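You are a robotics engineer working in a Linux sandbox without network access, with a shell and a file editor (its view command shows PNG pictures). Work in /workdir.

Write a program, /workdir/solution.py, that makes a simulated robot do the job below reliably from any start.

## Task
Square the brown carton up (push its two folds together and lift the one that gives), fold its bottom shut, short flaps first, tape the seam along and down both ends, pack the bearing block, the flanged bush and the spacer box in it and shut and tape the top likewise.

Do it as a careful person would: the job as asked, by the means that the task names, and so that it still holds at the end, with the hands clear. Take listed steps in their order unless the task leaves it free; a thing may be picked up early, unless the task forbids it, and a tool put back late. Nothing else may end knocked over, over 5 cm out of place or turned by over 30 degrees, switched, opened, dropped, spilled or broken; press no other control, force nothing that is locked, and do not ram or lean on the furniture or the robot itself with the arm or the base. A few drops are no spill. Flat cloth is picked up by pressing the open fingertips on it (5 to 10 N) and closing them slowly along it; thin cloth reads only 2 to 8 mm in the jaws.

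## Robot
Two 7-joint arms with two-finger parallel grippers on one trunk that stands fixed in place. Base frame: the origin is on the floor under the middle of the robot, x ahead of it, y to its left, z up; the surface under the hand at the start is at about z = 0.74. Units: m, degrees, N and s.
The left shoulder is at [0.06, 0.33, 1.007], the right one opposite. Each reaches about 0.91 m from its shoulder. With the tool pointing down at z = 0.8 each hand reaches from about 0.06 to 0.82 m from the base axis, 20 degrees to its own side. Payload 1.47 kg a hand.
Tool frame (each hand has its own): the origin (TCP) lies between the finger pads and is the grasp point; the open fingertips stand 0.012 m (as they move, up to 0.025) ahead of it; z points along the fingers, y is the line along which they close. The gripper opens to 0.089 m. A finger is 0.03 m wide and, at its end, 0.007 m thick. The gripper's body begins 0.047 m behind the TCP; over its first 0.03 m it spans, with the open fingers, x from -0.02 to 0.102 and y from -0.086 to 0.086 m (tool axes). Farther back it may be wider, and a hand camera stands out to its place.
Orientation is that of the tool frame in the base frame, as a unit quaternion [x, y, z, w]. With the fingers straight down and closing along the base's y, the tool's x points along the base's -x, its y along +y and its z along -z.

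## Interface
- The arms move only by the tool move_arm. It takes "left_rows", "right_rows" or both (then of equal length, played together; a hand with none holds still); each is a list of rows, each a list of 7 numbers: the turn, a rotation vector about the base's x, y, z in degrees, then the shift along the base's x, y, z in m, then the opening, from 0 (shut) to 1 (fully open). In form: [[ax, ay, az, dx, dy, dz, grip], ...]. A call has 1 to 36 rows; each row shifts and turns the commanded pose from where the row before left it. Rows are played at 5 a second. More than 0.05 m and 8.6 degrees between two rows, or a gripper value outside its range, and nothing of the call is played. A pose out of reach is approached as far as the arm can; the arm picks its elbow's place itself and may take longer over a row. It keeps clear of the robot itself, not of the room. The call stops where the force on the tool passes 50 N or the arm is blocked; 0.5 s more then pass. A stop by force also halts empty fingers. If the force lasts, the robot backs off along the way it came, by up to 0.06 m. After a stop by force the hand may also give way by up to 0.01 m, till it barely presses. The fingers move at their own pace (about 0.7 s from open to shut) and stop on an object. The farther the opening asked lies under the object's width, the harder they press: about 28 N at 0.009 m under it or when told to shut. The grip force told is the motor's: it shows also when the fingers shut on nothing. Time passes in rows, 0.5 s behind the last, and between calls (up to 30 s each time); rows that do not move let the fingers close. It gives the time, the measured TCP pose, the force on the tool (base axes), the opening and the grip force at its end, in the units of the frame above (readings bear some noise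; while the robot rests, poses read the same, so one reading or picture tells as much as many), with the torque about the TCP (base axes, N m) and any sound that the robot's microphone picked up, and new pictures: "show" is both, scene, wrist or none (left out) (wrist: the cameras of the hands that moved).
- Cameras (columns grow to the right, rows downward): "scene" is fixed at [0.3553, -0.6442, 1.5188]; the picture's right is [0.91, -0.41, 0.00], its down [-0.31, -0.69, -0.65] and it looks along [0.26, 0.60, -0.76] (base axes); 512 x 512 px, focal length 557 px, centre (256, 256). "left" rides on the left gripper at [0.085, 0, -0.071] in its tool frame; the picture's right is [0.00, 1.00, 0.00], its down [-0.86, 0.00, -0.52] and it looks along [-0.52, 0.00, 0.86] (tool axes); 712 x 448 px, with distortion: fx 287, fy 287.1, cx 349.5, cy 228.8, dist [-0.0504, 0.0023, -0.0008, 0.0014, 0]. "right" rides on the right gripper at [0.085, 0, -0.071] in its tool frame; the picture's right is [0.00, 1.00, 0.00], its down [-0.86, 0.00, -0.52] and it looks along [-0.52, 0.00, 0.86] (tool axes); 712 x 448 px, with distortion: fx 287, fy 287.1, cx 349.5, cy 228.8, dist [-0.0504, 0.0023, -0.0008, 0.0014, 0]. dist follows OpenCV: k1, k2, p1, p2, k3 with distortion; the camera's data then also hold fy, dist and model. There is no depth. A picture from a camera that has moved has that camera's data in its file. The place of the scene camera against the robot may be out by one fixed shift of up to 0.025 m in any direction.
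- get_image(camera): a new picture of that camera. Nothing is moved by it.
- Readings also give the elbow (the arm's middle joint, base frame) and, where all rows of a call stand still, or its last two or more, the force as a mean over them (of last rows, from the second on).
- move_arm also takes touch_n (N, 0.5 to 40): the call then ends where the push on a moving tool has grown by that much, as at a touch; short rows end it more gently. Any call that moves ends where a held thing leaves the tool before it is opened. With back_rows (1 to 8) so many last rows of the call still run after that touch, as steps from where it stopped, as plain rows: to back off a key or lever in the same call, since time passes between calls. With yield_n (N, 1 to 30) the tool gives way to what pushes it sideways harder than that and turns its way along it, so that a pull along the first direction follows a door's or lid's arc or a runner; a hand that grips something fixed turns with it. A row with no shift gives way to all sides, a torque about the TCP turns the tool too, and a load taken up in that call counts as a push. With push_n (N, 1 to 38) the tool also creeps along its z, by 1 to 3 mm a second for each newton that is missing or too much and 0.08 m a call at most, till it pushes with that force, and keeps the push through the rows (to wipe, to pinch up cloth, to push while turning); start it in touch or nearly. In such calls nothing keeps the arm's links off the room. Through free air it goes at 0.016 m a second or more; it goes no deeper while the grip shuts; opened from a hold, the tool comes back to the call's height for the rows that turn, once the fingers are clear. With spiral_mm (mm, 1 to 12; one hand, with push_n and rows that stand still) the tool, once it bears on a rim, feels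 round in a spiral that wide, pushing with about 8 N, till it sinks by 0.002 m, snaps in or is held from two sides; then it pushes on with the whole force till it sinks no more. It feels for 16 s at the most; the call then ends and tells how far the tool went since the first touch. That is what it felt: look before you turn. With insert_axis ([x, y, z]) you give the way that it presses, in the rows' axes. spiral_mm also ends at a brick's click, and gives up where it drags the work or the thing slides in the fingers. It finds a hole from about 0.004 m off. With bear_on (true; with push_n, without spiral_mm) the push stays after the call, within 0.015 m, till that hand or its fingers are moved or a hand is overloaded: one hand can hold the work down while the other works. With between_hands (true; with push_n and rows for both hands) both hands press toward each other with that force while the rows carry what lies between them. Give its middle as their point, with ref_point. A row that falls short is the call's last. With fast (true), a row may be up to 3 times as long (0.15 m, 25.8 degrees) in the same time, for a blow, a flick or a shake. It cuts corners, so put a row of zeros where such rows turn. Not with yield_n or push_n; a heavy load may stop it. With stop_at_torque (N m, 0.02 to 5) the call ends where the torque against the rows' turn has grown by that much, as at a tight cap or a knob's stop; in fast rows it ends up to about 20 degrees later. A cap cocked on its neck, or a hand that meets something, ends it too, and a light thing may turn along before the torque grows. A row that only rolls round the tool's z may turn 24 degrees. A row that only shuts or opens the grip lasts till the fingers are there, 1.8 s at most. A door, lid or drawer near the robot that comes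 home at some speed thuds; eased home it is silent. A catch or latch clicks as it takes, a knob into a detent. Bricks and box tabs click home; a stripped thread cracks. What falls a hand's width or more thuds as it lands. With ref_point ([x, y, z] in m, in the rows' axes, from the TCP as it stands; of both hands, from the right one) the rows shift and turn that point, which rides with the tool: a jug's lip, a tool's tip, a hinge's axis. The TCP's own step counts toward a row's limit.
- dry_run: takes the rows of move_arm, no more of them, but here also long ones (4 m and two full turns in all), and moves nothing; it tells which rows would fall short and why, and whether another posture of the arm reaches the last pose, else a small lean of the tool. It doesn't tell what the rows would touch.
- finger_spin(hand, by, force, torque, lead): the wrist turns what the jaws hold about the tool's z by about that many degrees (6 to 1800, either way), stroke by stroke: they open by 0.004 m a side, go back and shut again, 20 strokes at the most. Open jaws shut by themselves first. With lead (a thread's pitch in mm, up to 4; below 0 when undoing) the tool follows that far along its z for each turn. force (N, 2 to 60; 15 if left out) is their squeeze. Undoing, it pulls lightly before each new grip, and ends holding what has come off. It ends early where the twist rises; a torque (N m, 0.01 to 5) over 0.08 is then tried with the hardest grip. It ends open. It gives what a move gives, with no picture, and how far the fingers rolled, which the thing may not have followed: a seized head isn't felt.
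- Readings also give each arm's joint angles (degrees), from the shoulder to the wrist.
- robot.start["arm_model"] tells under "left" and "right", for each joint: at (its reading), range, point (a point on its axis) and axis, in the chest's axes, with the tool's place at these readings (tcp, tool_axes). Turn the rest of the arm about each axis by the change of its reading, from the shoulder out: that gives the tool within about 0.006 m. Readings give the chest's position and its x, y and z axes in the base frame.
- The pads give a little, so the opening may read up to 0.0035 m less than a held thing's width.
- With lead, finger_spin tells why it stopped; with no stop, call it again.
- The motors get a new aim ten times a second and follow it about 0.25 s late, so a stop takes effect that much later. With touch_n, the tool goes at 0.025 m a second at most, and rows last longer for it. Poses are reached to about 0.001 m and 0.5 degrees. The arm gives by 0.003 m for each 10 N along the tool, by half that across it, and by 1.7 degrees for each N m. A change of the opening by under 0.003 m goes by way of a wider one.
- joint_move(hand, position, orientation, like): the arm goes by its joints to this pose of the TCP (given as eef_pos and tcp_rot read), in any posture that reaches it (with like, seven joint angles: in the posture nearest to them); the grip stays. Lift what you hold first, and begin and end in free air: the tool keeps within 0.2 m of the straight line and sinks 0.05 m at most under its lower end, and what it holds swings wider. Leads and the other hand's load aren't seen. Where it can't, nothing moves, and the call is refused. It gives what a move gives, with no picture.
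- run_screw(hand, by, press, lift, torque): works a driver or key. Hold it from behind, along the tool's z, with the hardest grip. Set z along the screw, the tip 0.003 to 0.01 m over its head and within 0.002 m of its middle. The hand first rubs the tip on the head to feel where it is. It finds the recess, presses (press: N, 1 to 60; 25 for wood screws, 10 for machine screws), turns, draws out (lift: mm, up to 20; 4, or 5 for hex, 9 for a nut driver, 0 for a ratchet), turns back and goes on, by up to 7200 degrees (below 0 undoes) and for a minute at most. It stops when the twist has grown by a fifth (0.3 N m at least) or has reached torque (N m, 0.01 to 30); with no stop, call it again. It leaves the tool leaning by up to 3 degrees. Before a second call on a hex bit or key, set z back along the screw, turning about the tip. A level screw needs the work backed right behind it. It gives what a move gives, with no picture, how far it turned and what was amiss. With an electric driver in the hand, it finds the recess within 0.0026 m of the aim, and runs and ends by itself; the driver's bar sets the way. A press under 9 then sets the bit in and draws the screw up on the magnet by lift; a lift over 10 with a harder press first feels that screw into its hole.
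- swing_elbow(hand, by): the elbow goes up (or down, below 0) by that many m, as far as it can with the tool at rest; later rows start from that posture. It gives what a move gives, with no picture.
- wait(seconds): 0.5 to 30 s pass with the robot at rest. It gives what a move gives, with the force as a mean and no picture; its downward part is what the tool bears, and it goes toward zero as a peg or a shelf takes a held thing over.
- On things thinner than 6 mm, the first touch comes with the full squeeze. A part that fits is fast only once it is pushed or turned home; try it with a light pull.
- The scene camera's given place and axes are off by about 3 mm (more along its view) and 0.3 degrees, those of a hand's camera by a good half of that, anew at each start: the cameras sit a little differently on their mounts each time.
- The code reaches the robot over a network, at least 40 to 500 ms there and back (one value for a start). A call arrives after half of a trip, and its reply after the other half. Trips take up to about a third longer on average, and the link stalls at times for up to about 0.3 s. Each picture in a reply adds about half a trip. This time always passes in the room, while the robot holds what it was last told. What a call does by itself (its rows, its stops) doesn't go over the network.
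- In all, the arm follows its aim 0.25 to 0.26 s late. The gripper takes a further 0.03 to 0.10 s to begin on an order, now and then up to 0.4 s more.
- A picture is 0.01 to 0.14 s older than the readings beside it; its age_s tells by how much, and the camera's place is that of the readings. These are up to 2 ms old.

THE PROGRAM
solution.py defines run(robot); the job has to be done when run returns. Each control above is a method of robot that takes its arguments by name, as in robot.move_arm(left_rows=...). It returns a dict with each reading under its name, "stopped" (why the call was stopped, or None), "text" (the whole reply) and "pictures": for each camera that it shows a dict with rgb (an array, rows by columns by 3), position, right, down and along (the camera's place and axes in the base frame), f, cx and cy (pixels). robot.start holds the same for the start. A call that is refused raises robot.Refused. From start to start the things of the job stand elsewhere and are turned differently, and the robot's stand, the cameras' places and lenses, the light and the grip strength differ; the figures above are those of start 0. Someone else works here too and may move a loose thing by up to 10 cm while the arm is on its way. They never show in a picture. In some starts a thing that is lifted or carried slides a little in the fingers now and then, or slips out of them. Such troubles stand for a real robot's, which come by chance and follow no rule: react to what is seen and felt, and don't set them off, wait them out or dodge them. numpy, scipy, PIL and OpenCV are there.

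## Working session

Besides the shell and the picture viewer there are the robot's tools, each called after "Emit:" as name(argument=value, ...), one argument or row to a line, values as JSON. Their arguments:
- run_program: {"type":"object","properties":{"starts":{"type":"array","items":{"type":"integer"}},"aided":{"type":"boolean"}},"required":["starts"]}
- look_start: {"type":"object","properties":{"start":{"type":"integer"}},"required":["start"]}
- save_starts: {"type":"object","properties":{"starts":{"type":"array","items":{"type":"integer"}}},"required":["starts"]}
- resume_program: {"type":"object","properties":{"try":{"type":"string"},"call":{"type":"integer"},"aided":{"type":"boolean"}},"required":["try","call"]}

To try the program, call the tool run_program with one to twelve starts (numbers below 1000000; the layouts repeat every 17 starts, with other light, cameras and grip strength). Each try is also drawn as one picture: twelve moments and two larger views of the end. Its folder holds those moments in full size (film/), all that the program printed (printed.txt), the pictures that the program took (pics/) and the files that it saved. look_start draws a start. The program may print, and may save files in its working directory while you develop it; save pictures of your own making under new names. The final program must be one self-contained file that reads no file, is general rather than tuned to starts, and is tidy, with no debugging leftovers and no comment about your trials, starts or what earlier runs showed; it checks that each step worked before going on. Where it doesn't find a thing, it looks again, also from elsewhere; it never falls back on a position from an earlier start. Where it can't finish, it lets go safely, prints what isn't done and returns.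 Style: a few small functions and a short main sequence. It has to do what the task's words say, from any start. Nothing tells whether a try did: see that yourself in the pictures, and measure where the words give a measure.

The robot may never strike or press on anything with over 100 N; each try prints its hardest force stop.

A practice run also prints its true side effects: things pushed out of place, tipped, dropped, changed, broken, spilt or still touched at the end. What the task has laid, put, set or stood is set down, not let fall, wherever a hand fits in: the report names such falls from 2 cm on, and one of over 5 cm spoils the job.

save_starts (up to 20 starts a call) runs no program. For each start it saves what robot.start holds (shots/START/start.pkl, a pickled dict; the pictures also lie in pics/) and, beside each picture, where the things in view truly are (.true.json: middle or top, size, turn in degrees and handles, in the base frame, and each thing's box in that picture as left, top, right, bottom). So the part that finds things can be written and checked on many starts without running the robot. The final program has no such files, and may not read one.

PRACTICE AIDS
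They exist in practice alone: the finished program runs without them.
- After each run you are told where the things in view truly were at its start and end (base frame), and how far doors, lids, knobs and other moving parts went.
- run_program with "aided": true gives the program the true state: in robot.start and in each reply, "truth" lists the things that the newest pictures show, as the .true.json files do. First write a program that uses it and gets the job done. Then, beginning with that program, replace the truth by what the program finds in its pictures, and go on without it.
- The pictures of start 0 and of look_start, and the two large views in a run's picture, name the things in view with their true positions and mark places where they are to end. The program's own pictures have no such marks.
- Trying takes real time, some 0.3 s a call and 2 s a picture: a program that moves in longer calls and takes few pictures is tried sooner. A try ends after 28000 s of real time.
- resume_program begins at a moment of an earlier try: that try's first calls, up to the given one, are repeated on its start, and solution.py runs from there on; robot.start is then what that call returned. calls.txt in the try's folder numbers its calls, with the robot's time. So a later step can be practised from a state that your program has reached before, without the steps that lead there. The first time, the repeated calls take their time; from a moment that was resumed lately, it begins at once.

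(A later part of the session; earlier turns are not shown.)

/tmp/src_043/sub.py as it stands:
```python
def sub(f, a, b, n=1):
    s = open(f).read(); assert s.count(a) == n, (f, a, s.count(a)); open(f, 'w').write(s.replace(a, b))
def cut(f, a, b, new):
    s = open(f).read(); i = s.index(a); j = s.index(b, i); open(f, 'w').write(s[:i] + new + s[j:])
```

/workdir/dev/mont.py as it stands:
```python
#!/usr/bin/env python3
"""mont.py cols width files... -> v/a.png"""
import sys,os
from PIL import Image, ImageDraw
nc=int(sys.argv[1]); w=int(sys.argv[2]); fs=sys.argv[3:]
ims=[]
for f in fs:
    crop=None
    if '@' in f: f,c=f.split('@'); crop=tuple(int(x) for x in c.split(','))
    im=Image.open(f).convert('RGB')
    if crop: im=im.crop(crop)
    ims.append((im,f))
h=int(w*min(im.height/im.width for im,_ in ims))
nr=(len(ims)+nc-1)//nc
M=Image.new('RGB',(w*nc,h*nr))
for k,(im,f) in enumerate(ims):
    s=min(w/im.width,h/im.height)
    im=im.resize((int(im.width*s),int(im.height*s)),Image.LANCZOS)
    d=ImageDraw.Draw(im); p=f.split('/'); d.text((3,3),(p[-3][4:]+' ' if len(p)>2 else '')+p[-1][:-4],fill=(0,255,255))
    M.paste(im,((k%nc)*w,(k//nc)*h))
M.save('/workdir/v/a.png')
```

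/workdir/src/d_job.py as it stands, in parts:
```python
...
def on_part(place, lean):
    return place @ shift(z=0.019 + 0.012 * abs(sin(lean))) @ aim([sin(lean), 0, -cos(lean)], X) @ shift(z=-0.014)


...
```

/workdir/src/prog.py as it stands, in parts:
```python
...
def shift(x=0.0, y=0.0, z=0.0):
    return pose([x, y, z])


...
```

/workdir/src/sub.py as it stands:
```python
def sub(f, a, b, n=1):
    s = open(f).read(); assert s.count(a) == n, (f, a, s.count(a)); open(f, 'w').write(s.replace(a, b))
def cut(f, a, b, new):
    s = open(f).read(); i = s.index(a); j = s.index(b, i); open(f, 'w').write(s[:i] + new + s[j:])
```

```bash
cd /workdir/src && cat d_job.py | head -330
```

```text
# ---------------------------------------------------------------- the work place

# Each part's place along the carton's seam, the side of the hand's camera there
# and the lean of the tool, which keeps the gripper off the end walls.
PARTS = {"flanged bush": (0.0, -1, 13), "bearing block": (-0.058, 1, -20), "spacer box": (0.058, -1, -20)}


class Job:
    """The arms, the work place, and where and how each thing was last seen."""

    def __init__(self, robot):
        self.arms, self.seen, self.widths = Arms(robot), {}, {}
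        self.work = self.carton = self.shape = self.gun_home = None

    def spot(self, views, name):
        found = find(views, name)
        if found:
            self.seen[name], self.widths[name] = found
        return bool(found)


def overview(side, x=0.5, y=0.25):
    return watching([x, side * y - 0.05, 1.2], [x + 0.06, side * y - 0.05, TABLE])


def locate(job, hand, name):
    """Looks for a thing from where the hand is, then from one high place after the other."""
    places = [(0.5, 0.3), (0.6, 0.45), (0.42, 0.5), (0.6, 0.2), (0.52, 0.1)]
    while not job.spot(job.arms.look(hand), name):
        need(places, f"the {name} is not to be seen")
        job.arms.go(hand, overview(SIDE[hand], *places.pop(0)), grip=1)


def survey(job):
    for hand, side in SIDE.items():
        job.arms.reposture(hand, overview(side))
    views = job.arms.look(*SIDE)
    for name in THINGS:
        if not job.spot(views, name):
            locate(job, "left" if name in PARTS else "right", name)
    edge, foot = find_room(views)
    job.work = shift(min(foot - 0.19, max(0.56, edge + 0.125)), max(0.0, job.seen[GUN][1, 3] + 0.39), TABLE)


def see_carton(job, shape, expected):
    """Brings both hands up beside the work place and finds the carton, which must have this shape."""
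    middle = job.work[:3, 3]
    for again, (x, y, z) in enumerate([(0, 0.27, 0.45), (0.05, 0.33, 0.49)]):
        rest = {hand: [watching(middle + [x, y * side, z], middle + [-0.04, 0, 0.08])] for hand, side in SIDE.items()}
        job.arms.move(rest, grip=1)
        for hand in SIDE:
            job.arms.reposture(hand, *rest[hand])
        found = find_carton(job.arms.look(*SIDE), shape, expected, again or shape == FLAT)
        if found is not None:
            job.carton, job.shape = found, shape
            return
    raise Trouble("the carton does not look as it should")


def check_placed(job, shape, place):
    see_carton(job, shape, place)
    need(apart(job.carton, place) < 0.03 and abs(step(job.carton, place)[2]) < 7, "the carton did not follow the hand")


def pick(job, hand, name, grasp):
    """Grips a thing where a last look from just above finds it; grasp() gives the tool pose and the width."""
    arms, top = job.arms, job.arms.goal[hand][2, 3]
    for _ in range(6):
        hover = above(grasp()[0], 0.11)
        high = above(hover, max(0, top - hover[2, 3]) / 2)
        arms.go(hand, high, hover, grip=1)
        locate(job, hand, name)
        tool, width = grasp()
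        if apart(arms.goal[hand], above(tool, 0.11)) < 0.025 and arms.take(hand, tool, width):
            return tool
        arms.go(hand, high)
    raise Trouble(f"the {name} could not be gripped")


def on_part(place, lean):
    return place @ shift(z=0.019 + 0.012 * abs(sin(lean))) @ aim([sin(lean), 0, -cos(lean)], X) @ shift(z=-0.014)


def part_grasp(job, name, leans, quarters):
    """The easiest tool pose that grips a part, and the part's width there."""
    for lean in leans:
        grips = [(on_part(job.seen[name] @ turn(90 * k), lean), job.widths[name][k % 2]) for k in quarters]
        grips = [(tool, width) for tool, width in grips if width < JAWS and in_reach(tool) and in_reach(above(tool, 0.11))]
        if grips:
            return min(grips, key=lambda grip: (grip[1], abs(wrist(grip[0])[3] + 15)))
    raise Trouble(f"the {name} is out of reach")


def handy(job, name, place):
    """Whether a part that lies there is out of the carton's way and can be gripped for packing."""
    x, y, _ = step(job.work, place)[3:]
    lifted = [above(on_part(place @ turn(yaw), PARTS[name][2]), 0.16) for yaw in (0, 180)]
    return x < 0.1 and y > 0.32 and any(map(in_reach, lifted))


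def park(job, name):
    """Sets a part down on a free spot to the left of the work place."""
    tool = pick(job, "left", name, lambda: part_grasp(job, name, (0, 15, 30, 45), range(4)))
    place = job.seen[name]
    held = inv(place) @ tool

    def cost(spot):
        crowding = sum(max(0, 0.11 - apart(spot, job.seen[other])) for other in PARTS if other != name)
        fit = handy(job, name, shift(0.015) @ spot) and in_reach(above(spot @ held, 0.11))
        return apart(spot, place) + abs(step(spot, place)[2]) / 1000 + 20 * crowding + 10 * (not fit)

    spot = min((job.work @ shift(x, y) @ turn(heading(place) + yaw) for x in np.linspace(-0.06, 0.08, 8)
                for y in (0.36, 0.42, 0.48) for yaw in range(-90, 91, 30)), key=cost)
    job.arms.go("left", above(tool, 0.04), above(spot @ held, 0.04))
    job.arms.set_down("left", spot @ held)
    job.seen[name] = spot
    job.arms.go("left", above(spot @ held, 0.11))


def make_room(job):
    for name in sorted(PARTS, key=lambda name: -job.seen[name][1, 3]):
        if not handy(job, name, job.seen[name]):
            park(job, name)


# ---------------------------------------------------------------- erecting and turning the carton

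def drag_flat(job):
    """Slides the flat carton to the work place under the open fingers."""
    see_carton(job, FLAT, job.work)
    arms, flat = job.arms, job.carton
    press = shift(0, -0.085, 0.0205) @ aim(-UP, X)
    arms.go("right", above(flat @ press, 0.1), above(flat @ press, 0.012))
    arms.go("right", flat @ press, speed=0.03)
    arms.go("right", *[between(flat, job.work, share) @ press for share in np.linspace(0, 1, 12)], speed=0.06)
    arms.go("right", above(job.work @ press, 0.05))
    check_placed(job, FLAT, job.work)


def at_fold(side, y, z, lean):
    return fingertips(y, z, side * lean, -side, 0.6)


def squaring(side, angle):
    """The left hand bars the lower fold; the right one leads the other along its arc."""
    if side < 0:
        return at_fold(side, 0.002 - LENGTH - 0.148 * cos(angle), BOARD + 0.148 * sin(angle), np.interp(angle, [10, 90], [16, 0]))
    lean = np.interp(angle, [20, 50, 110], [6, 18, 66])
    z = 0.03 * sin(lean) + np.interp(angle, [20, 40, 110], [-0.001, 0.001, 0.004])
    return at_fold(side, LENGTH + (BOARD * (1 - cos(angle)) - max(0, z - 0.007) * cos(angle)) / sin(angle), z, lean)


def locking(angle, off=0.0):
    """The left fingertips on the short bottom flap of the lying carton."""
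    radius = np.interp(angle, [0, 90], [0.062, 0.047])
    return (shift(-SHORT_WALL, LENGTH, 0.08) @ turn(angle) @ shift(-radius, BOARD + off + 0.005)
            @ turn(np.interp(angle, [0, 90], [5, 25]) - angle) @ aim([0, -sin(66), -cos(66)], -Y) @ shift(z=-0.0245))


def square_up(job):
    """Pushes the folds together, lifts the upper one and folds a short flap in to brace the carton."""
    arms, work, flat = job.arms, job.work, job.carton

    def beside(side, gap, height=0.0):
        y, z, lean = (LENGTH, 0.0015, 6) if side > 0 else (-0.245, 0.0075, 16)
        return at_fold(side, y + side * gap, z + height, lean)

    arms.both(lambda side, height: flat @ beside(side, 0.015, height), [0.1, 0.01], grip=0.6)
    arms.both(lambda side, gap: flat @ beside(side, gap), [0.015, 0], speed=0.03)
    arms.both(lambda side, share: between(flat, work, share) @ beside(side, 0), np.linspace(0, 1, 10), speed=0.05)
    arms.go("right", *[work @ at_fold(-1, y, z, 16) for y, z in ((-0.24, 0.014), (-0.235, 0.018), (-0.23, 0.02))], speed=0.015)
    arms.go("right", work @ squaring(-1, 15), speed=0.05)
    arms.both(lambda side, angle: work @ squaring(side, angle), [*range(15, 109, 3), *range(105, 89, -3)])
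    arms.go("right", work @ shift(0, -0.003, -0.006) @ squaring(-1, 90), speed=0.03, settle=True)
    need(arms.force("right")[2] > 6, "the carton did not rise")
    arms.go("left", shift(0, 0.03, 0.03) @ arms.goal["left"], work @ locking(0, 0.02), grip=0)
    arms.go("left", *[work @ locking(angle) for angle in range(0, 101, 4)], speed=0.05)
    arms.go("left", *[work @ locking(angle, 0.005) for angle in range(80, 0, -15)], work @ locking(0, 0.06))
    arms.go("right", shift(0, -0.01, 0.02) @ arms.goal["right"], speed=0.03)
    see_carton(job, LYING, work @ shift(0, -0.004, WIDTH + BOARD))


def carry(job, yaw, roll, shape, height):
    """Clamps the carton between the hands, rolls it about their line and stands it on the work place.

    With yaw 0 the hands are on its short walls, with 90 on its long ones; height is that of its middle at the end.
    """
    arms, start, end = job.arms, job.carton @ turn(-yaw), above(job.work, height)

    def clamp(side, share, gap, lift=0.0, start=start):
        return (above(between(start, end, share), lift) @ turn(roll * (share - 0.5), Y)
                @ fingertips(side * ((WIDTH if yaw else LENGTH) + gap), 0, side * 55, -side, 0.25))

    for hand, side in SIDE.items():
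        arms.reposture(hand, clamp(side, 0, 0.13, 0.3, job.work), ELBOW_OUT)
    arms.both(lambda side, lift: clamp(side, 0, 0.07, lift), [0.11], grip=0.25)
    need(not arms.both(lambda side, gap: clamp(side, 0, gap), [0.02], touch_n=10), "something is in the way")
    arms.both(lambda side, gap: clamp(side, 0, gap), [-0.0015], speed=0.03, settle=True)
    need((arms.force("left") - arms.force("right")) @ start[:3, 1] > 6, "the hands did not get hold of the carton")
    arms.both(lambda side, share: clamp(side, share, -0.0015, 0.025 + 0.035 * sin(2 * roll * share)), np.linspace(0, 1, 19), speed=0.1)
    arms.both(lambda side, gap: clamp(side, 1, gap), [-0.0015, -0.0015, 0.012], speed=0.03)
    arms.both(lambda side, lift: clamp(side, 1, 0.04 + lift / 2, lift), [0, 0.1])
    see_carton(job, shape, end @ turn(yaw))


def swivel(job, for_taping, aside=0.0):
    """Slides the standing carton round by a long flap, till its seam runs across or nearly ahead."""
    arms, start = job.arms, job.carton
    end = job.work @ shift(0, -aside, start[2, 3] - TABLE) @ turn(for_taping * np.interp(job.work[0, 3], [0.48, 0.56], [58, 68]))
    pinch = shift(-WIDTH - BOARD / 2, 0, LONG_WALL + 0.065) @ aim(-UP, -Y)
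    arms.go("right", above(start @ pinch, 0.06), grip=0.4)
    need(not arms.go("right", start @ pinch, touch_n=8), "something is in the way")
    arms.go("right", grip=0)
    arms.go("right", *[between(start, end, share) @ pinch for share in np.linspace(0, 1, 18)])
    arms.go("right", grip=0.3)
    arms.go("right", above(end @ pinch, 0.07))
    check_placed(job, job.shape, end)


# ---------------------------------------------------------------- folding the flaps

def folding(angle, lean=25, lift=None):
    """Shut fingertips on the free edge of a flap that is folded in by angle, from its hinge."""
    slope = max(angle, 90 - lean)
    lift = np.interp(angle, [30, 60], [-0.004, 0]) if lift is None else lift
    return fingertips(BOARD * cos(angle) - FLAP * sin(angle) + 0.015 * sin(slope),
                      BOARD * sin(angle) + FLAP * cos(angle) - 0.015 * cos(slope) + lift, lean, 1, 0)


def crease(arms, hand, flap, end, start=0, away=0.1):
    """Folds a flap in from the angle start to the angle end and lets it spring back."""
    if not start:
        arms.go(hand, flap @ folding(0, lift=0.05), flap @ folding(0, lift=0.008), grip=0)
    arms.go(hand, *[flap @ folding(angle) for angle in range(start, 91, 6)], speed=0.06, settle=True)
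    need(arms.force(hand)[2] > 1, "a flap was not under the fingers")
    arms.go(hand, *[flap @ folding(angle) for angle in np.linspace(90, end, 5)], speed=0.06)
    arms.go(hand, *[flap @ folding(angle, lift=0) for angle in range(end, 35, -15)], flap @ folding(10, lift=0.05),
            flap @ shift(y=away) @ folding(0, lift=0.07))


def fold_short_flaps(job):
    for hand, yaw in ("left", 0), ("right", 180):
        crease(job.arms, hand, hinge(job.carton, yaw), 118)
    see_carton(job, HALF_SHUT, job.carton)


def fold_long_flaps(job):
    """The open left hand holds both short flaps down till the first long flap lies over them."""
    arms, carton = job.arms, job.carton
    first = hinge(carton, 90)

    def straddle(z, x=0.025):
        return carton @ shift(x, 0, z + 0.0126) @ aim(-UP, X)

    def leaning(angle):
        return first @ folding(angle, np.interp(angle, [0, 50, 80, 90], [30, 50, 50, 25]))

    arms.go("right", first @ folding(0, 30, 0.05), first @ folding(0, 30, 0.008), grip=0)
    arms.go("left", straddle(0.17), straddle(0.135), grip=1)
    need(not arms.go("left", straddle(0.0465), touch_n=15), "something is in the way")
    arms.go("right", *map(leaning, range(0, 81, 5)), speed=0.05)
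    arms.go("left", straddle(0.16), straddle(0.18, 0.125))
    arms.go("right", *map(leaning, range(82, 91, 2)))
    crease(arms, "right", first, 95, start=90)
    crease(arms, "left", hinge(carton, 270), 95, away=0.02)
    see_carton(job, FOLDED, carton)


# ---------------------------------------------------------------- taping

GUN_GRIP = shift(-0.092, -0.027, -0.022) @ aim([1, 0, -1], X)
ROLLER = shift(0.103, -0.0585, -0.024)
CORNER = 0.02


def on_seam(way):
    """The roller's middle, the carton's normal and the gun's tilt, this far along the tape's way."""
    slope = np.sign(way) * np.interp(abs(way), [LENGTH, LENGTH + CORNER], [0, 90])
    normal = np.array([0, sin(slope), cos(slope)])
    edge = [0, np.clip(way, -LENGTH, LENGTH), LONG_WALL - max(0, abs(way) - LENGTH - CORNER)]
    return edge + 0.0155 * normal, normal, np.interp(way, [0, LENGTH], [0, 52])


class Roller:
    """Runs the held gun's roller over the carton with an even push."""

    def __init__(self, arms, carton):
        self.arms, self.carton, self.grip = arms, carton, inv(ROLLER) @ GUN_GRIP
        self.way, self.offset, self.weight = -0.172, np.zeros(3), None
        self.ready = self.tool([0, -0.13, 0.085], 0)

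    def tool(self, middle, tilt):
        return self.carton @ pose(middle) @ aim(-X, [0, -sin(tilt), -cos(tilt)]) @ self.grip

    def begin(self):
        """Lowers the gun beside the end wall, weighs it and sees how it sits in the fingers."""
        self.arms.reposture("right", self.ready, CAMERA_UNDER)
        self.arms.go("right", self.tool([0, -0.125, 0], 0), settle=True)
        self.weight = self.arms.force("right")
        gun = gun_in_hand(*self.arms.look("right"), self.arms.at("right") @ inv(GUN_GRIP))
        self.grip = inv(gun @ ROLLER) @ self.arms.at("right")

    @staticmethod
    def push(way):
        return np.interp(way, [-0.127, -0.115, -0.1, -0.09, 0, 0.09, 0.1, 0.115, 0.127],
                         [5.4, 2.5, 2, 8, 8.5, 6.8, 2.5, 2.5, 5.6])

    def pressing(self, way, tilt=None):
        """The tool pose that gives the wanted push, seeing that the arm and the grip yield."""
        middle, normal, usual = on_seam(way)
        tilt = usual if tilt is None else tilt
        force = self.push(way) * normal - np.cross(normal, X)
        lever = middle - (inv(self.carton) @ self.tool(middle, tilt))[:3, 3]
        return self.tool(middle + self.offset - 0.00075 * force - 0.036 * np.cross(np.cross(lever, force), lever), tilt)

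    def roll(self, *stations):
        """Rolls on from station to station, setting the push right at each. Tells how often the tape ripped off."""
        ripped = self.arms.heard.count("rip")
        for way in stations:
            _, normal, tilt = on_seam(way)
            give = 0.00075 + 0.0014 * (normal @ [0, cos(tilt), -sin(tilt)]) ** 2
            for _ in range(8):
                ways = np.linspace(self.way, way, int((way - self.way) / 0.004) + 1)
                self.arms.go("right", *map(self.pressing, ways), speed=0.04, settle=True)
                self.way = way
                excess = (self.arms.force("right") - self.weight) @ self.carton[:3, :3] @ normal - self.push(way)
                self.offset += 0.8 * give * excess * normal
                if abs(excess) < 0.2 * self.push(way) - 0.4:
                    break
            else:
```

```bash
cd /workdir/src && cat d_job.py | tail -n +331; cat x3.py; cat mk.py
```

```text
                raise Trouble("the roller does not bear on the carton")
        return self.arms.heard.count("rip") - ripped

    def cut(self):
        """Tips the blade into the tape and takes the gun away."""
        snapped = self.arms.heard.count("snap")
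        for tilt in range(44, 29, -4):
            self.arms.go("right", self.pressing(self.way, tilt), speed=0.04)
            if self.arms.heard.count("snap") > snapped:
                break
        self.arms.go("right", self.tool([0, 0.135, 0], tilt), self.tool([0, 0.14, 0.1], tilt), speed=0.08)
        return self.arms.heard.count("snap") > snapped


def take_gun(job):
    """Grips the gun by its handle. One that stands on edge is tipped onto its side first."""
    arms = job.arms

    def grasp():
        place, (width, _) = job.seen[GUN], job.widths[GUN]
        return place @ HUB @ GUN_GRIP if width < 0.026 else on_part(place @ shift(0.04), 45), width

    tool = pick(job, "right", GUN, grasp)
    if job.widths[GUN][0] > 0.026:
        edge = job.seen[GUN] @ shift(y=0.029)
        arms.go("right", *[edge @ turn(-angle, X) @ inv(edge) @ tool for angle in range(10, 41, 10)], speed=0.02)
        del arms.loads["right"]
        arms.go("right", grip=0.6)
        arms.go("right", arms.goal["right"] @ shift(0, 0.015, -0.05), speed=0.02)
        raise Trouble("the tape gun stood on edge")
    job.gun_home = arms.loads["right"] = tool if job.gun_home is None else job.gun_home
    arms.go("right", above(tool, 0.22), speed=0.12)


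def bear_down(arms, tool, push):
    """Lowers the left hand from this pose till it pushes down with about that force."""
    for _ in range(5):
        arms.go("left", tool, speed=0.04, settle=True)
        missing = push - arms.force("left")[2]
        if abs(missing) < 2.5:
            return
        tool = above(tool, -np.clip(0.0006 * missing, -0.004, 0.004))
    raise Trouble("the flaps do not lie where they should")


def tape(job):
    """The left hand holds the long flaps shut, first ahead of the gun and then beside it."""
    arms, carton, roller = job.arms, job.carton, Roller(job.arms, job.carton)

    def ahead(height, grip, x=0.0):
        return carton @ shift(x) @ fingertips(0.08, LID + height, 30, 1, grip)

    def beside(height, x=0.063):
        return carton @ shift(y=-0.02) @ turn(-90) @ fingertips(x, LID + height, 35, 1, 1)

    arms.reposture("right", roller.ready, CAMERA_UNDER)
    arms.go("left", ahead(0.12, 1), ahead(0.06, 1), grip=1)
    arms.go("left", ahead(0, 1), speed=0.06)
    arms.go("left", ahead(-0.006, 0.5), speed=0.03, grip=0.5)
    bear_down(arms, ahead(-0.011, 0.5), 17)
    take_gun(job)
    arms.go("right", roller.ready)
    need(np.allclose(arms.reply["right_joint angles"], CAMERA_UNDER, atol=70), "the wrist has wound up")
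    roller.begin()
    up, along = roller.roll(-0.172, -0.155, -0.138, -0.127), roller.roll(-0.09, -0.07, -0.045, -0.02, 0)
    arms.go("left", ahead(0.02, 0.5), speed=0.04)
    arms.go("left", ahead(0.03, 1, 0.1), beside(0.03, 0.1), beside(0.01), grip=1)
    bear_down(arms, beside(-0.011), 16)
    onward, down = roller.roll(0, 0.025, 0.05, 0.07, 0.09), roller.roll(0.13, 0.15, 0.172)
    need(roller.cut() and up and along and onward and down, "the tape did not run off the roll all the way")
    arms.go("left", beside(0.08))
    job.shape = TAPED


def put_gun_back(job):
    if "right" not in job.arms.loads:
        take_gun(job)
    job.arms.go("right", above(job.gun_home, 0.3))
    job.arms.set_down("right", job.gun_home)
    job.arms.go("right", above(job.gun_home, 0.11))
    locate(job, "right", GUN)
    see_carton(job, TAPED, job.carton)
    job.gun_home = None


# ---------------------------------------------------------------- packing

def in_carton(job, name):
    x, y, _ = placed(inv(job.carton), job.seen[name][:3, 3])
    return abs(x) < WIDTH and abs(y) < LENGTH


def pack(job, name):
    arms, (along, camera, lean) = job.arms, PARTS[name]

    def grasp():
        need(handy(job, name, job.seen[name]), f"the {name} has strayed")
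        return part_grasp(job, name, [lean], (0, 2))

    if not in_carton(job, name):
        if not handy(job, name, job.seen[name]):
            swivel(job, False, aside=0.12)
            park(job, name)
            swivel(job, False)
        tool = pick(job, "left", name, grasp)
        slot = job.carton @ shift(0, along, 0.006 - LID) @ turn(90 * camera)
        inside = on_part(slot, lean)
        turned = pose(tool[:3, 3], inside[:3, :3])
        arms.go("left", above(tool, 0.04), above(turned, 0.06), above(turned, 0.21), above(inside, 0.21), speed=0.15)
        need(not arms.go("left", above(inside, 0.04), touch_n=8), "something is in the way")
        arms.set_down("left", inside, 0.04)
        job.seen[name] = slot
        arms.go("left", above(inside, 0.2))
        job.spot(arms.look("left"), name)
    see_carton(job, OPEN, job.carton)
    need(in_carton(job, name), f"the {name} is not in the carton")


# ---------------------------------------------------------------- the job

STEPS = [("find the things", survey),
         ("make room", make_room),
         ("bring the carton to the work place", drag_flat),
         ("square it up", square_up),
         ("stand it bottom up", carry, 0, 90, BRACED, LONG_WALL + FLAP),
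         ("fold the short bottom flaps", fold_short_flaps),
         ("turn it for taping", swivel, True),
         ("fold the long bottom flaps", fold_long_flaps),
         ("tape the bottom", tape),
         ("put the gun back", put_gun_back),
         ("set it straight", carry, 90, 0, TAPED, LONG_WALL + FLAP),
         ("tip it on its end", carry, 90, 90, ON_END, LENGTH + BOARD),
         ("stand it on its bottom", carry, 90, 90, OPEN, LID),
         ("turn it for packing", swivel, False),
         *[(f"pack the {name}", pack, name) for name in PARTS],
         ("fold the short top flaps", fold_short_flaps),
         ("turn it for taping again", swivel, True),
         ("fold the long top flaps", fold_long_flaps),
         ("tape the top", tape),
         ("put the gun back again", put_gun_back)]


def let_go(arms):
    """Puts back what the hands carry and lifts them clear."""
    for hand in "right", "left":
        with suppress(Trouble, arms.robot.Refused):
            arms.go(hand, grip=0 if hand in arms.loads else max(0.3, arms.grip[hand]))
            arms.go(hand, above(arms.goal[hand], np.clip(1.1 - arms.goal[hand][2, 3], 0.05, 0.22)), speed=0.1)
            if hand in arms.loads:
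                home = arms.loads[hand]
                arms.go(hand, above(home, 0.3))
                arms.reposture(hand, arms.goal[hand])
                arms.set_down(hand, home, 0.06)
                arms.go(hand, above(home, 0.2))


def attempt(job, do, *arguments):
    """Tries a step up to five times, looking at the carton anew each time. Gives the trouble that remains."""
    for again in range(5):
        try:
            if again and job.shape:
                see_carton(job, job.shape, job.carton)
            do(job, *arguments)
            return None
        except (Trouble, job.arms.robot.Refused) as error:
            trouble = error
            let_go(job.arms)
            if job.arms.loads:
                break
    return trouble


def run(robot):
    job = Job(robot)
    for index, (_, *task) in enumerate(STEPS):
        trouble = attempt(job, *task)
        if trouble:
            print(f"Stopped: {trouble}. Not done:", "; ".join(name for name, *_ in STEPS[index:]))
            return
    print("The carton is packed, shut and taped.")

def fix(job):
    job.arms.reply = job.arms.robot.start
    job.arms.goal = {h: job.arms.at(h) for h in SIDE}
    job.seen[GUN][2, 3] = TABLE; job.widths[GUN] = (0.022, 1)
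    job.gun_home = job.seen[GUN] @ HUB @ GUN_GRIP
STEPS.insert(8, ("fix", fix)); CFG["call"] = 189
#!/usr/bin/env python3
"""mk.py [final] [truth=things,carton] [last=N] [from=RUN:STAGE] [loud=1] [extra=file]"""
import sys, pickle, base64, glob, subprocess
args = dict(a.split('=') if '=' in a else (a, 1) for a in sys.argv[1:])
src = ''.join(open(f'/workdir/src/{f}.py').read() for f in ('a_geo', 'b_arms', 'c_see', 'd_job'))
open('/workdir/src/prog.py', 'w').write(src)
if 'final' not in args:
    cfg = dict(truth=args.get('truth', '').split(','), last=int(args.get('last', 99)), loud=int(args.get('loud', 0)))
    if 'from' in args:
        run, stage = args['from'].split(':')
        d = glob.glob(f'/workdir/runs/{run}*')[0]
        n, st = pickle.load(open(d + '/states.pkl', 'rb'))[int(stage)]
        cfg.update(first=int(stage), call=n, state=base64.b64encode(st).decode())
        print('resume', d.split('/')[-1], n)
    src += f'\n\nCFG = {cfg!r}\n' + open('/workdir/src/z_dev.py').read()
    if 'extra' in args: src += open(args['extra']).read()
open('/workdir/solution.py', 'w').write(src)
compile(src, 'solution.py', 'exec')
print(len(src.split('\n')), 'lines;', subprocess.getoutput('date'))
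```

```bash
cd /workdir && ls runs/045*/ runs/045*/pics | head -40; sed -n 1,30p runs/045*/log.txt | cut -c1-330
```

```text
runs/045_start26/:
calls.txt
film
film.png
log.txt
looks.pkl
pics
printed.txt
solution.py
states.pkl

runs/045_start26/pics:
235_right.json
235_right.png
239_right.json
239_right.png
249_right.json
249_right.png
258_right.json
258_right.png
268_right.json
268_right.png
277_right.json
277_right.png
296_left.json
296_left.png
297_right.json
297_right.png
306_right.json
306_right.png
316_right.json
316_right.png
325_right.json
325_right.png
335_right.json
335_right.png
344_right.json
344_right.png
353_right.json
353_right.png
S8 fix call 189 t=367
S9 tape the bottom call 189 t=367
190 t=370 joint tape:820 |r p=[0.711,-0.025,1.146] e=[0,0,0],0 F=[0.1,-0.1,-0.4] w=89.0/0.0 J=[5,30,16,64,29,59,121]
191 t=375 move_ tape:821 |l p=[0.494,0.063,0.998] e=[0,-1,0],0 F=[-0.1,-0.9,0.2] w=88.2/0.0 J=[-37,-28,66,133,37,33,164]
192 t=377 move_ tape:822 |l p=[0.496,0.063,0.943] e=[1,-1,5],0 F=[1.5,-1.2,7.7] w=90.1/2.5 J=[-45,-24,79,137,43,22,160]
193 t=378 move_ tape:823 |l p=[0.491,0.065,0.946] e=[1,-1,5],0 F=[-1.0,0.2,10.3] w=60.8/7.0 J=[-42,-25,76,138,44,23,160]
194 t=380 move_ tape:824/bear_down:802 |l p=[0.49,0.065,0.946] e=[1,-2,9],0 F=[-4.6,0.6,16.4] w=46.2/3.5 J=[-42,-25,76,138,44,23,160]
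195 t=385 move_ take_gun:787/pick:505 |l p=[0.49,0.065,0.946] e=[1,-1,9],0 F=[-3.6,0.3,15.7] w=46.2/4.2 J=[-42,-25,76,138,44,23,159] |r p=[0.504,-0.374,0.88] e=[0,-1,-1],0 F=[0.0,0.3,-0.3] w=89.0/0.1 J=[26,-3,-34,165,-4,-27,-1]
196 t=386 move_ pick:506/locate:463 |l p=[0.49,0.065,0.946] e=[1,-1,9],0 F=[-4.0,0.6,16.8] w=46.2/2.9 J=[-42,-25,76,138,44,23,159] |r p=[0.503,-0.374,0.881] e=[0,-1,0],0 F=[0.0,-0.2,0.2] w=89.0/0.1 J=[26,-4,-34,165,-4,-27,-1]
197 t=386 get_i pick:506/locate:463
  see 197 tape gun true (0.580,-0.432,-7.0) vis (0.457,-0.429,-8.0) (0.03, 1) [-122.4,-11.2,-1.0] [0.42, 0.12]
198 t=388 move_ take_gun:787/pick:510 |l p=[0.491,0.065,0.946] e=[1,-1,9],0 F=[-5.6,0.8,17.7] w=46.2/3.1 J=[-42,-25,76,138,44,23,160] |r p=[0.503,-0.374,1.014] e=[0,-1,0],0 F=[0.5,-0.1,0.2] w=89.0/0.1 J=[-9,-29,7,158,21,7,-19]
199 t=391 move_ take_gun:787/pick:505 |l p=[0.491,0.065,0.946] e=[1,-1,9],0 F=[-3.6,1.4,16.2] w=46.2/3.0 J=[-42,-25,76,138,44,23,159] |r p=[0.487,-0.433,0.888] e=[0,0,1],0 F=[-0.2,-1.2,0.4] w=89.0/0.1 J=[42,-12,-56,166,7,-24,-17]
200 t=392 move_ pick:506/locate:463 |l p=[0.491,0.065,0.946] e=[1,-1,9],0 F=[-3.7,0.2,16.1] w=46.2/3.0 J=[-42,-25,76,138,44,23,159] |r p=[0.487,-0.433,0.888] e=[0,0,0],0 F=[-0.0,0.0,-0.1] w=89.0/0.1 J=[42,-12,-56,166,7,-24,-17]
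201 t=392 get_i pick:506/locate:463
  see 201 tape gun true (0.580,-0.432,-7.0) vis (0.458,-0.429,-8.1) (0.03, 1) [-121.7,-11.8,-1.1] [0.44, 0.12]
202 t=394 move_ pick:508/take:209 |l p=[0.491,0.065,0.946] e=[1,-1,9],0 F=[-3.6,0.7,16.1] w=46.2/3.3 J=[-42,-25,76,138,44,23,159] |r p=[0.488,-0.434,0.827] e=[0,-1,0],0 F=[-0.1,0.2,-0.3] w=56.1/0.0 J=[35,24,-61,161,-35,-48,31]
203 t=395 move_ pick:508/take:210 |l p=[0.491,0.065,0.948] e=[0,0,0],0 F=[-2.4,0.5,6.5] w=45.4/2.1 J=[-42,-25,76,138,44,23,160] |r p=[0.488,-0.433,0.82] e=[0,0,0],0 F=[0.2,-0.6,0.1] w=56.1/0.1 J=[34,27,-59,160,-35,-50,31] STOP row 1 (right hand): the force on the tool changed by as muc
204 t=396 wait pick:508/take:210 |l p=[0.491,0.065,0.948] e=[0,0,0],0 F=[-2.9,1.2,7.0] w=45.4/2.7 J=[-42,-25,76,138,44,24,160]
205 t=398 move_ pick:508/take:210 |l p=[0.492,0.064,0.946] e=[3,-2,9],1 F=[-6.2,1.0,21.7] w=46.4/5.4 J=[-43,-25,77,138,44,23,160]
206 t=399 move_ pick:508/take:216 |l p=[0.492,0.064,0.946] e=[3,-2,9],1 F=[-6.1,0.8,20.8] w=46.4/5.1 J=[-43,-25,77,138,44,23,160] |r p=[0.487,-0.432,0.887] e=[-1,1,0],0 F=[0.1,-0.1,-0.5] w=56.1/0.1 J=[40,-10,-54,166,4,-25,-14]
207 t=401 move_ take_gun:787/pick:510 |l p=[0.492,0.064,0.946] e=[3,-2,9],1 F=[-5.3,1.2,20.6] w=46.4/4.3 J=[-43,-25,77,138,44,23,160] |r p=[0.486,-0.432,1.017] e=[-1,1,1],0 F=[0.0,-0.4,0.0] w=56.1/0.0 J=[-15,-32,4,158,25,9,-26]
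208 t=402 move_ take_gun:787/pick:505 |l p=[0.492,0.064,0.946] e=[3,-2,9],1 F=[-5.5,0.7,21.0] w=46.4/5.3 J=[-43,-25,77,138,44,23,160] |r p=[0.485,-0.433,0.886] e=[-3,0,-1],0 F=[-0.2,0.3,-0.2] w=89.0/0.0 J=[46,-12,-58,166,11,-25,-20]
209 t=403 move_ pick:506/locate:463 |l p=[0.492,0.064,0.946] e=[3,-2,9],1 F=[-5.2,1.4,21.3] w=46.4/4.9 J=[-43,-25,77,138,44,23,160] |r p=[0.486,-0.434,0.887] e=[-2,0,-1],0 F=[-0.2,0.2,0.0] w=89.0/0.1 J=[46,-12,-59,166,10,-25,-20]
210 t=403 get_i pick:506/locate:463
  see 210 tape gun true (0.580,-0.433,-7.0) vis (0.460,-0.430,-8.1) (0.03, 1) [-119.8,-11.5,-1.1] [0.44, 0.1]
211 t=405 move_ pick:508/take:209 |l p=[0.492,0.064,0.946] e=[3,-2,9],1 F=[-4.8,0.7,21.5] w=46.4/4.9 J=[-43,-25,77,138,44,22,160] |r p=[0.486,-0.434,0.827] e=[-3,0,0],0 F=[0.1,0.7,-0.1] w=55.8/0.1 J=[106,-21,-120,164,11,-41,-26]
212 t=406 move_ pick:508/take:210 |l p=[0.492,0.064,0.949] e=[0,0,0],0 F=[-3.4,1.0,7.2] w=44.6/1.6 J=[-42,-25,76,138,44,23,160] |r p=[0.487,-0.435,0.818] e=[0,0,0],0 F=[-0.6,-0.2,-0.3] w=55.8/0.0 J=[109,-24,-123,164,12,-43,-29] STOP row 1 (right hand): the force on the tool changed by as muc
213 t=407 wait pick:508/take:210 |l p=[0.492,0.064,0.949] e=[0,0,0],0 F=[-3.0,1.4,7.0] w=44.6/0.7 J=[-43,-25,76,138,44,23,160]
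214 t=408 move_ pick:508/take:210 |l p=[0.493,0.064,0.945] e=[3,-2,9],1 F=[-2.5,1.7,22.3] w=46.5/4.4 J=[-43,-24,77,138,44,22,160]
```

```bash
cd /workdir && python3 dev/mont.py 2 700 runs/045_start26/pics/239_right.png runs/045_start26/pics/249_right.png $(ls runs/045_start26/film/* | sed -n '2p;12p') && grep -n "touch_n" runs/045_start26/calls.txt | sed -n 5,9p | cut -c1-400; grep -n "STOP" runs/045_start26/log.txt | cut -c150-420 | head -30
```

```text
,0.82] e=[0,0,0],0 F=[0.2,-0.6,0.1] w=56.1/0.1 J=[34,27,-59,160,-35,-50,31] STOP row 1 (right hand): the force on the tool changed by as muc
,0.818] e=[0,0,0],0 F=[-0.6,-0.2,-0.3] w=55.8/0.0 J=[109,-24,-123,164,12,-43,-29] STOP row 1 (right hand): the force on the tool changed by as muc
,0.821] e=[0,0,0],0 F=[0.2,-0.6,0.6] w=56.1/0.1 J=[112,-22,-125,163,12,-42,-26] STOP row 1 (right hand): the force on the tool changed by as muc
,0.823] e=[0,0,0],0 F=[-0.3,-0.1,0.3] w=56.2/0.1 J=[110,-23,-123,162,13,-42,-28] STOP row 1 (right hand): the force on the tool changed by as muc
he held thing left the tool; the comman
,0.819] e=[0,0,0],0 F=[-0.1,0.5,0.7] w=55.6/0.0 J=[28,26,-55,159,-34,-49,29] STOP row 1 (right hand): the force on the tool changed by as muc
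2,0.823] e=[0,0,0],0 F=[-1.5,0.4,0.3] w=55.6/0.1 J=[105,-26,-118,160,18,-41,-35] STOP row 1 (right hand): the force on the tool changed by as muc
3,0.82] e=[0,0,0],0 F=[-0.3,-0.1,1.0] w=55.7/0.0 J=[104,-29,-116,160,22,-43,-38] STOP row 1 (right hand): the force on the tool changed by as muc
6,0.821] e=[0,0,0],0 F=[-1.0,-0.5,0.1] w=55.4/0.1 J=[103,-29,-116,160,22,-42,-38] STOP row 1 (right hand): the force on the tool changed by as muc
7,0.82] e=[0,0,0],0 F=[0.1,0.5,-1.1] w=55.6/0.0 J=[104,-29,-117,160,21,-43,-38] STOP row 1 (right hand): the force on the tool changed by as muc
he held thing left the tool; the comman
2,0.824] e=[0,0,0],0 F=[0.6,0.3,0.0] w=55.4/0.0 J=[25,24,-52,158,-31,-46,28] STOP row 1 (right hand): the force on the tool changed by as muc
4,0.818] e=[0,0,0],0 F=[0.0,-0.2,0.2] w=55.6/0.0 J=[27,27,-55,158,-33,-48,30] STOP row 1 (right hand): the force on the tool changed by as muc
6,0.824] e=[0,0,0],0 F=[0.8,-0.3,-0.5] w=55.1/0.1 J=[28,26,-56,156,-35,-46,32] STOP row 1 (right hand): the force on the tool changed by as muc
6,0.822] e=[0,0,0],0 F=[0.1,-0.1,0.0] w=55.5/0.1 J=[27,26,-55,157,-34,-47,32] STOP row 1 (right hand): the force on the tool changed by as muc
,0.822] e=[0,0,0],0 F=[-0.6,0.0,-0.6] w=55.3/0.2 J=[28,26,-56,156,-35,-47,32] STOP row 1 (right hand): the force on the tool changed by as muc
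the held thing left the tool; the comman
2,0.818] e=[0,0,0],0 F=[-0.7,0.6,-0.1] w=55.8/0.0 J=[106,-26,-125,158,14,-40,-31] STOP row 1 (right hand): the force on the tool changed by as muc
6,0.822] e=[0,0,0],0 F=[-1.2,0.3,-0.1] w=55.6/0.1 J=[107,-25,-126,157,14,-38,-30] STOP row 1 (right hand): the force on the tool changed by as muc
he held thing left the tool; the comman
7,0.821] e=[0,0,0],0 F=[-0.6,0.1,1.4] w=55.6/0.0 J=[22,28,-55,154,-38,-47,34] STOP row 1 (right hand): the force on the tool changed by as muc
5,0.82] e=[0,0,0],0 F=[-0.4,-0.1,0.1] w=55.5/0.1 J=[108,-26,-127,158,15,-40,-30] STOP row 1 (right hand): the force on the tool changed by as muc
6,0.818] e=[0,0,0],0 F=[-0.1,0.5,-0.1] w=55.5/0.1 J=[27,33,-60,153,-40,-50,40] STOP row 1 (right hand): the force on the tool changed by as muc
8,0.82] e=[0,0,0],0 F=[-0.2,0.4,0.0] w=55.5/0.1 J=[23,29,-56,154,-36,-47,35] STOP row 1 (right hand): the force on the tool changed by as muc
2,0.823] e=[0,0,0],0 F=[-0.6,-0.2,0.1] w=55.9/0.0 J=[22,28,-55,153,-37,-46,35] STOP row 1 (right hand): the force on the tool changed by as muc
9,0.817] e=[0,0,0],0 F=[0.0,-0.4,0.2] w=55.7/0.1 J=[23,30,-56,154,-36,-48,36] STOP row 1 (right hand): the force on the tool changed by as muc
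the held thing left the tool; the comman
```

View /workdir/v/a.png

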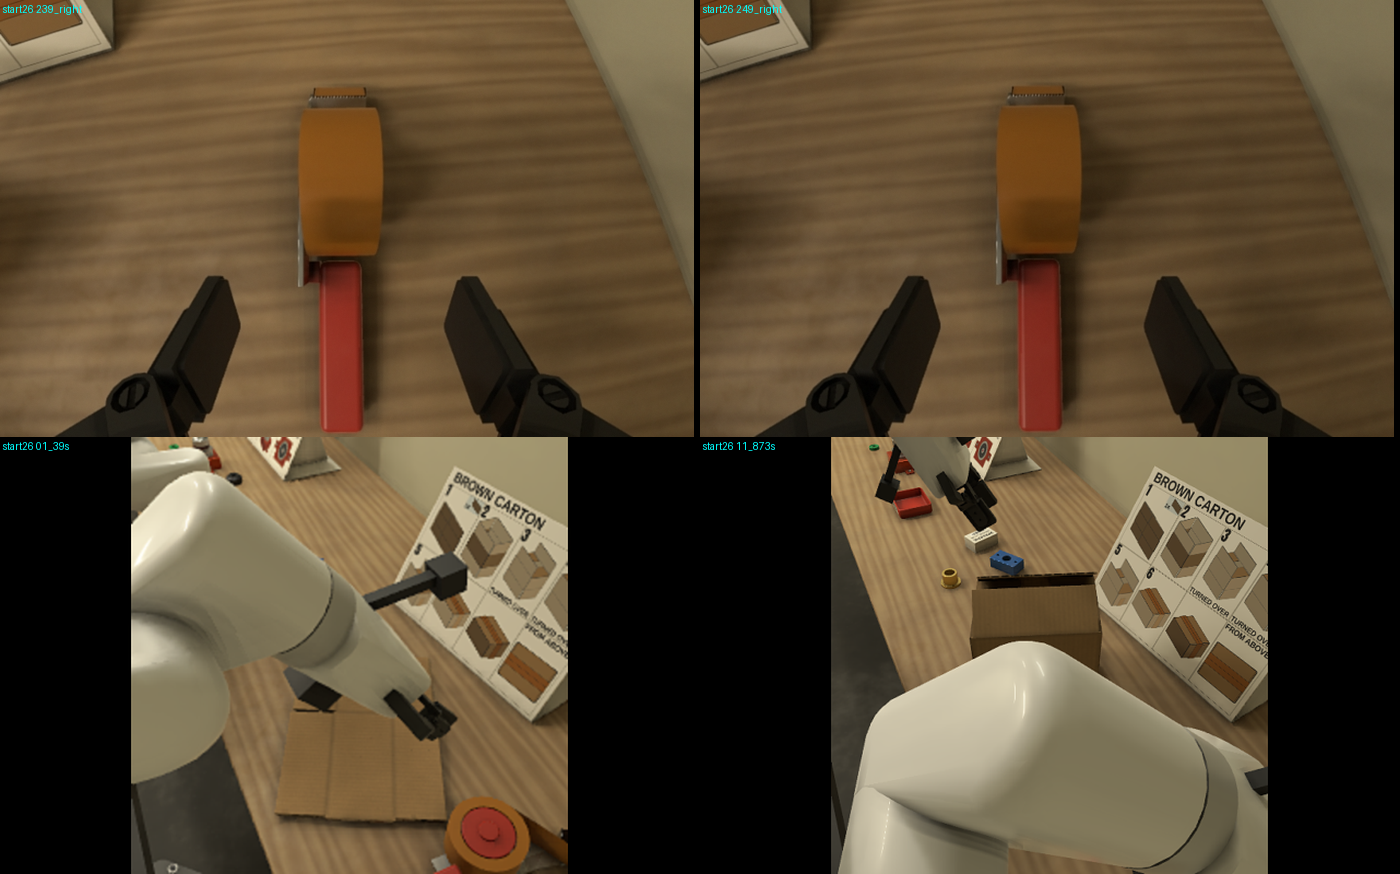

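```bash
cd /workdir/src && python3 - <<'E'
from sub import *
sub('d_job.py','on_part(place @ shift(0.04), 45), width','on_part(place @ shift(0.01), 30), width')
E
./mk.py from=042_start26:8 last=10 extra=x3.py
```

```text
resume 042_start26 168
1137 lines; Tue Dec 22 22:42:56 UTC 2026
```

Emit:
resume_program(
  try="042_start26",
  call=188,
  aided=true,
)

```text
start 26: the program ran to its end; ended at 625 s after 129 calls; force stops 0; side effects: none; picture: runs/046_start26/film.png
truly, at the start (base frame, m): brown carton middle [0.578, -0.019, 0.742], turned -118.0 degrees; bearing block middle [0.649, 0.303, 0.753], turned -60.0 degrees; brown carton inside top [0.539, 0.002, 0.818], turned -118.0 degrees; flanged bush middle [0.397, 0.287, 0.755], turned -172.0 degrees; spacer box middle [0.624, 0.175, 0.755], turned -163.0 degrees; brown carton back bottom flap middle [0.43, -0.11, 0.751], turned to 0.0 degrees (shut 90.0, open 0.0); brown carton right bottom flap middle [0.421, -0.134, 0.744], turned to -0.0 degrees (shut 90.0, open 0.0); brown carton back wall middle [0.508, -0.151, 0.751], turned to 178.0 degrees (shut 90.0, open 0.0); brown carton right wall middle [0.496, -0.174, 0.744], turned to 2.0 degrees (shut 90.0, open 0.0); brown carton back top flap middle [0.586, -0.193, 0.751], turned to 0.0 degrees (shut 90.0, open 0.0); brown carton right top flap middle [0.571, -0.213, 0.744], turned to -0.0 degrees (shut 90.0, open 0.0); brown carton left bottom flap middle [0.515, 0.043, 0.748], turned to 0.0 degrees (shut 90.0, open 0.0); brown carton front bottom flap middle [0.5, 0.023, 0.742], turned to 0.0 degrees (shut 90.0, open 0.0); brown carton left wall middle [0.59, 0.003, 0.748], turned to 2.0 degrees (shut 90.0, open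 0.0); brown carton front top flap middle [0.657, -0.061, 0.742], turned to 0.0 degrees (shut 90.0, open 0.0); red tape gun middle [0.562, -0.359, 0.769], turned -3.0 degrees
truly, at the end (base frame, m): brown carton middle [0.536, -0.034, 0.866], turned -20.0 degrees; bearing block middle [0.639, 0.401, 0.753], turned -60.0 degrees; brown carton inside top [0.562, 0.038, 0.911], turned -20.0 degrees; flanged bush middle [0.499, 0.398, 0.755], turned -170.0 degrees; spacer box middle [0.619, 0.519, 0.755], turned -164.0 degrees; brown carton front bottom flap middle [0.549, 0.002, 0.917], turned to 90.3 degrees (shut 90.0, open 0.0); brown carton back bottom flap middle [0.581, 0.072, 0.917], turned to 90.3 degrees (shut 90.0, open 0.0); brown carton left bottom flap middle [0.504, 0.057, 0.913], turned to 89.9 degrees (shut 90.0, open 0.0); brown carton back wall middle [0.594, 0.108, 0.866], turned to 92.6 degrees (shut 90.0, open 0.0); brown carton right bottom flap middle [0.625, 0.017, 0.913], turned to 89.9 degrees (shut 90.0, open 0.0); brown carton left wall middle [0.469, 0.072, 0.866], turned to 87.4 degrees (shut 90.0, open 0.0); brown carton right wall middle [0.661, 0.003, 0.866], turned to 87.4 degrees (shut 90.0, open 0.0); brown carton front top flap middle [0.536, -0.034, 0.778], turned to 0.7 degrees (shut 90.0, open 0.0); brown carton back top flap middle [0.593, 0.108, 0.778], turned to 0.8 degrees (shut 90.0, open 0.0); brown carton left top flap middle [0.469, 0.072, 0.782], turned to 0.0 degrees (shut 90.0, open 0.0); red tape gun middle [0.561, -0.359, 0.769], turned -3.0 degrees
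truly, parts that move: brown carton back bottom flap turns from 90 (shut) to 0 (open) degrees: 0 at the start, 0 to 90.3 on the way, 90.3 at the end; brown carton right bottom flap turns from 90 (shut) to 0 (open) degrees: -0 at the start, -0 to 90 on the way, 89.9 at the end; brown carton back wall turns from 90 (shut) to 0 (open) degrees: 178 at the start, 90.8 to 178 on the way, 92.6 at the end; brown carton right wall turns from 90 (shut) to 0 (open) degrees: 2 at the start, 2 to 89.2 on the way, 87.4 at the end; brown carton back top flap turns from 90 (shut) to 0 (open) degrees: 0 at the start, -0.1 to 2.2 on the way, 0.8 at the end; brown carton right top flap turns from 90 (shut) to 0 (open) degrees: -0 at the start, -0 to -0 on the way, -0 at the end; brown carton left bottom flap turns from 90 (shut) to 0 (open) degrees: 0 at the start, 0 to 90 on the way, 89.9 at the end; brown carton front bottom flap turns from 90 (shut) to 0 (open) degrees: 0 at the start, 0 to 90.3 on the way, 90.3 at the end
TROUBLE 207 tape the bottom Trouble('the tape gun stood on edge') ['tape:825', 'take_gun:794']
TROUBLE 239 tape the bottom Trouble('a thing slipped out of the fingers') ['tape:826', 'go:193']
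DONE call 318 t=624
```

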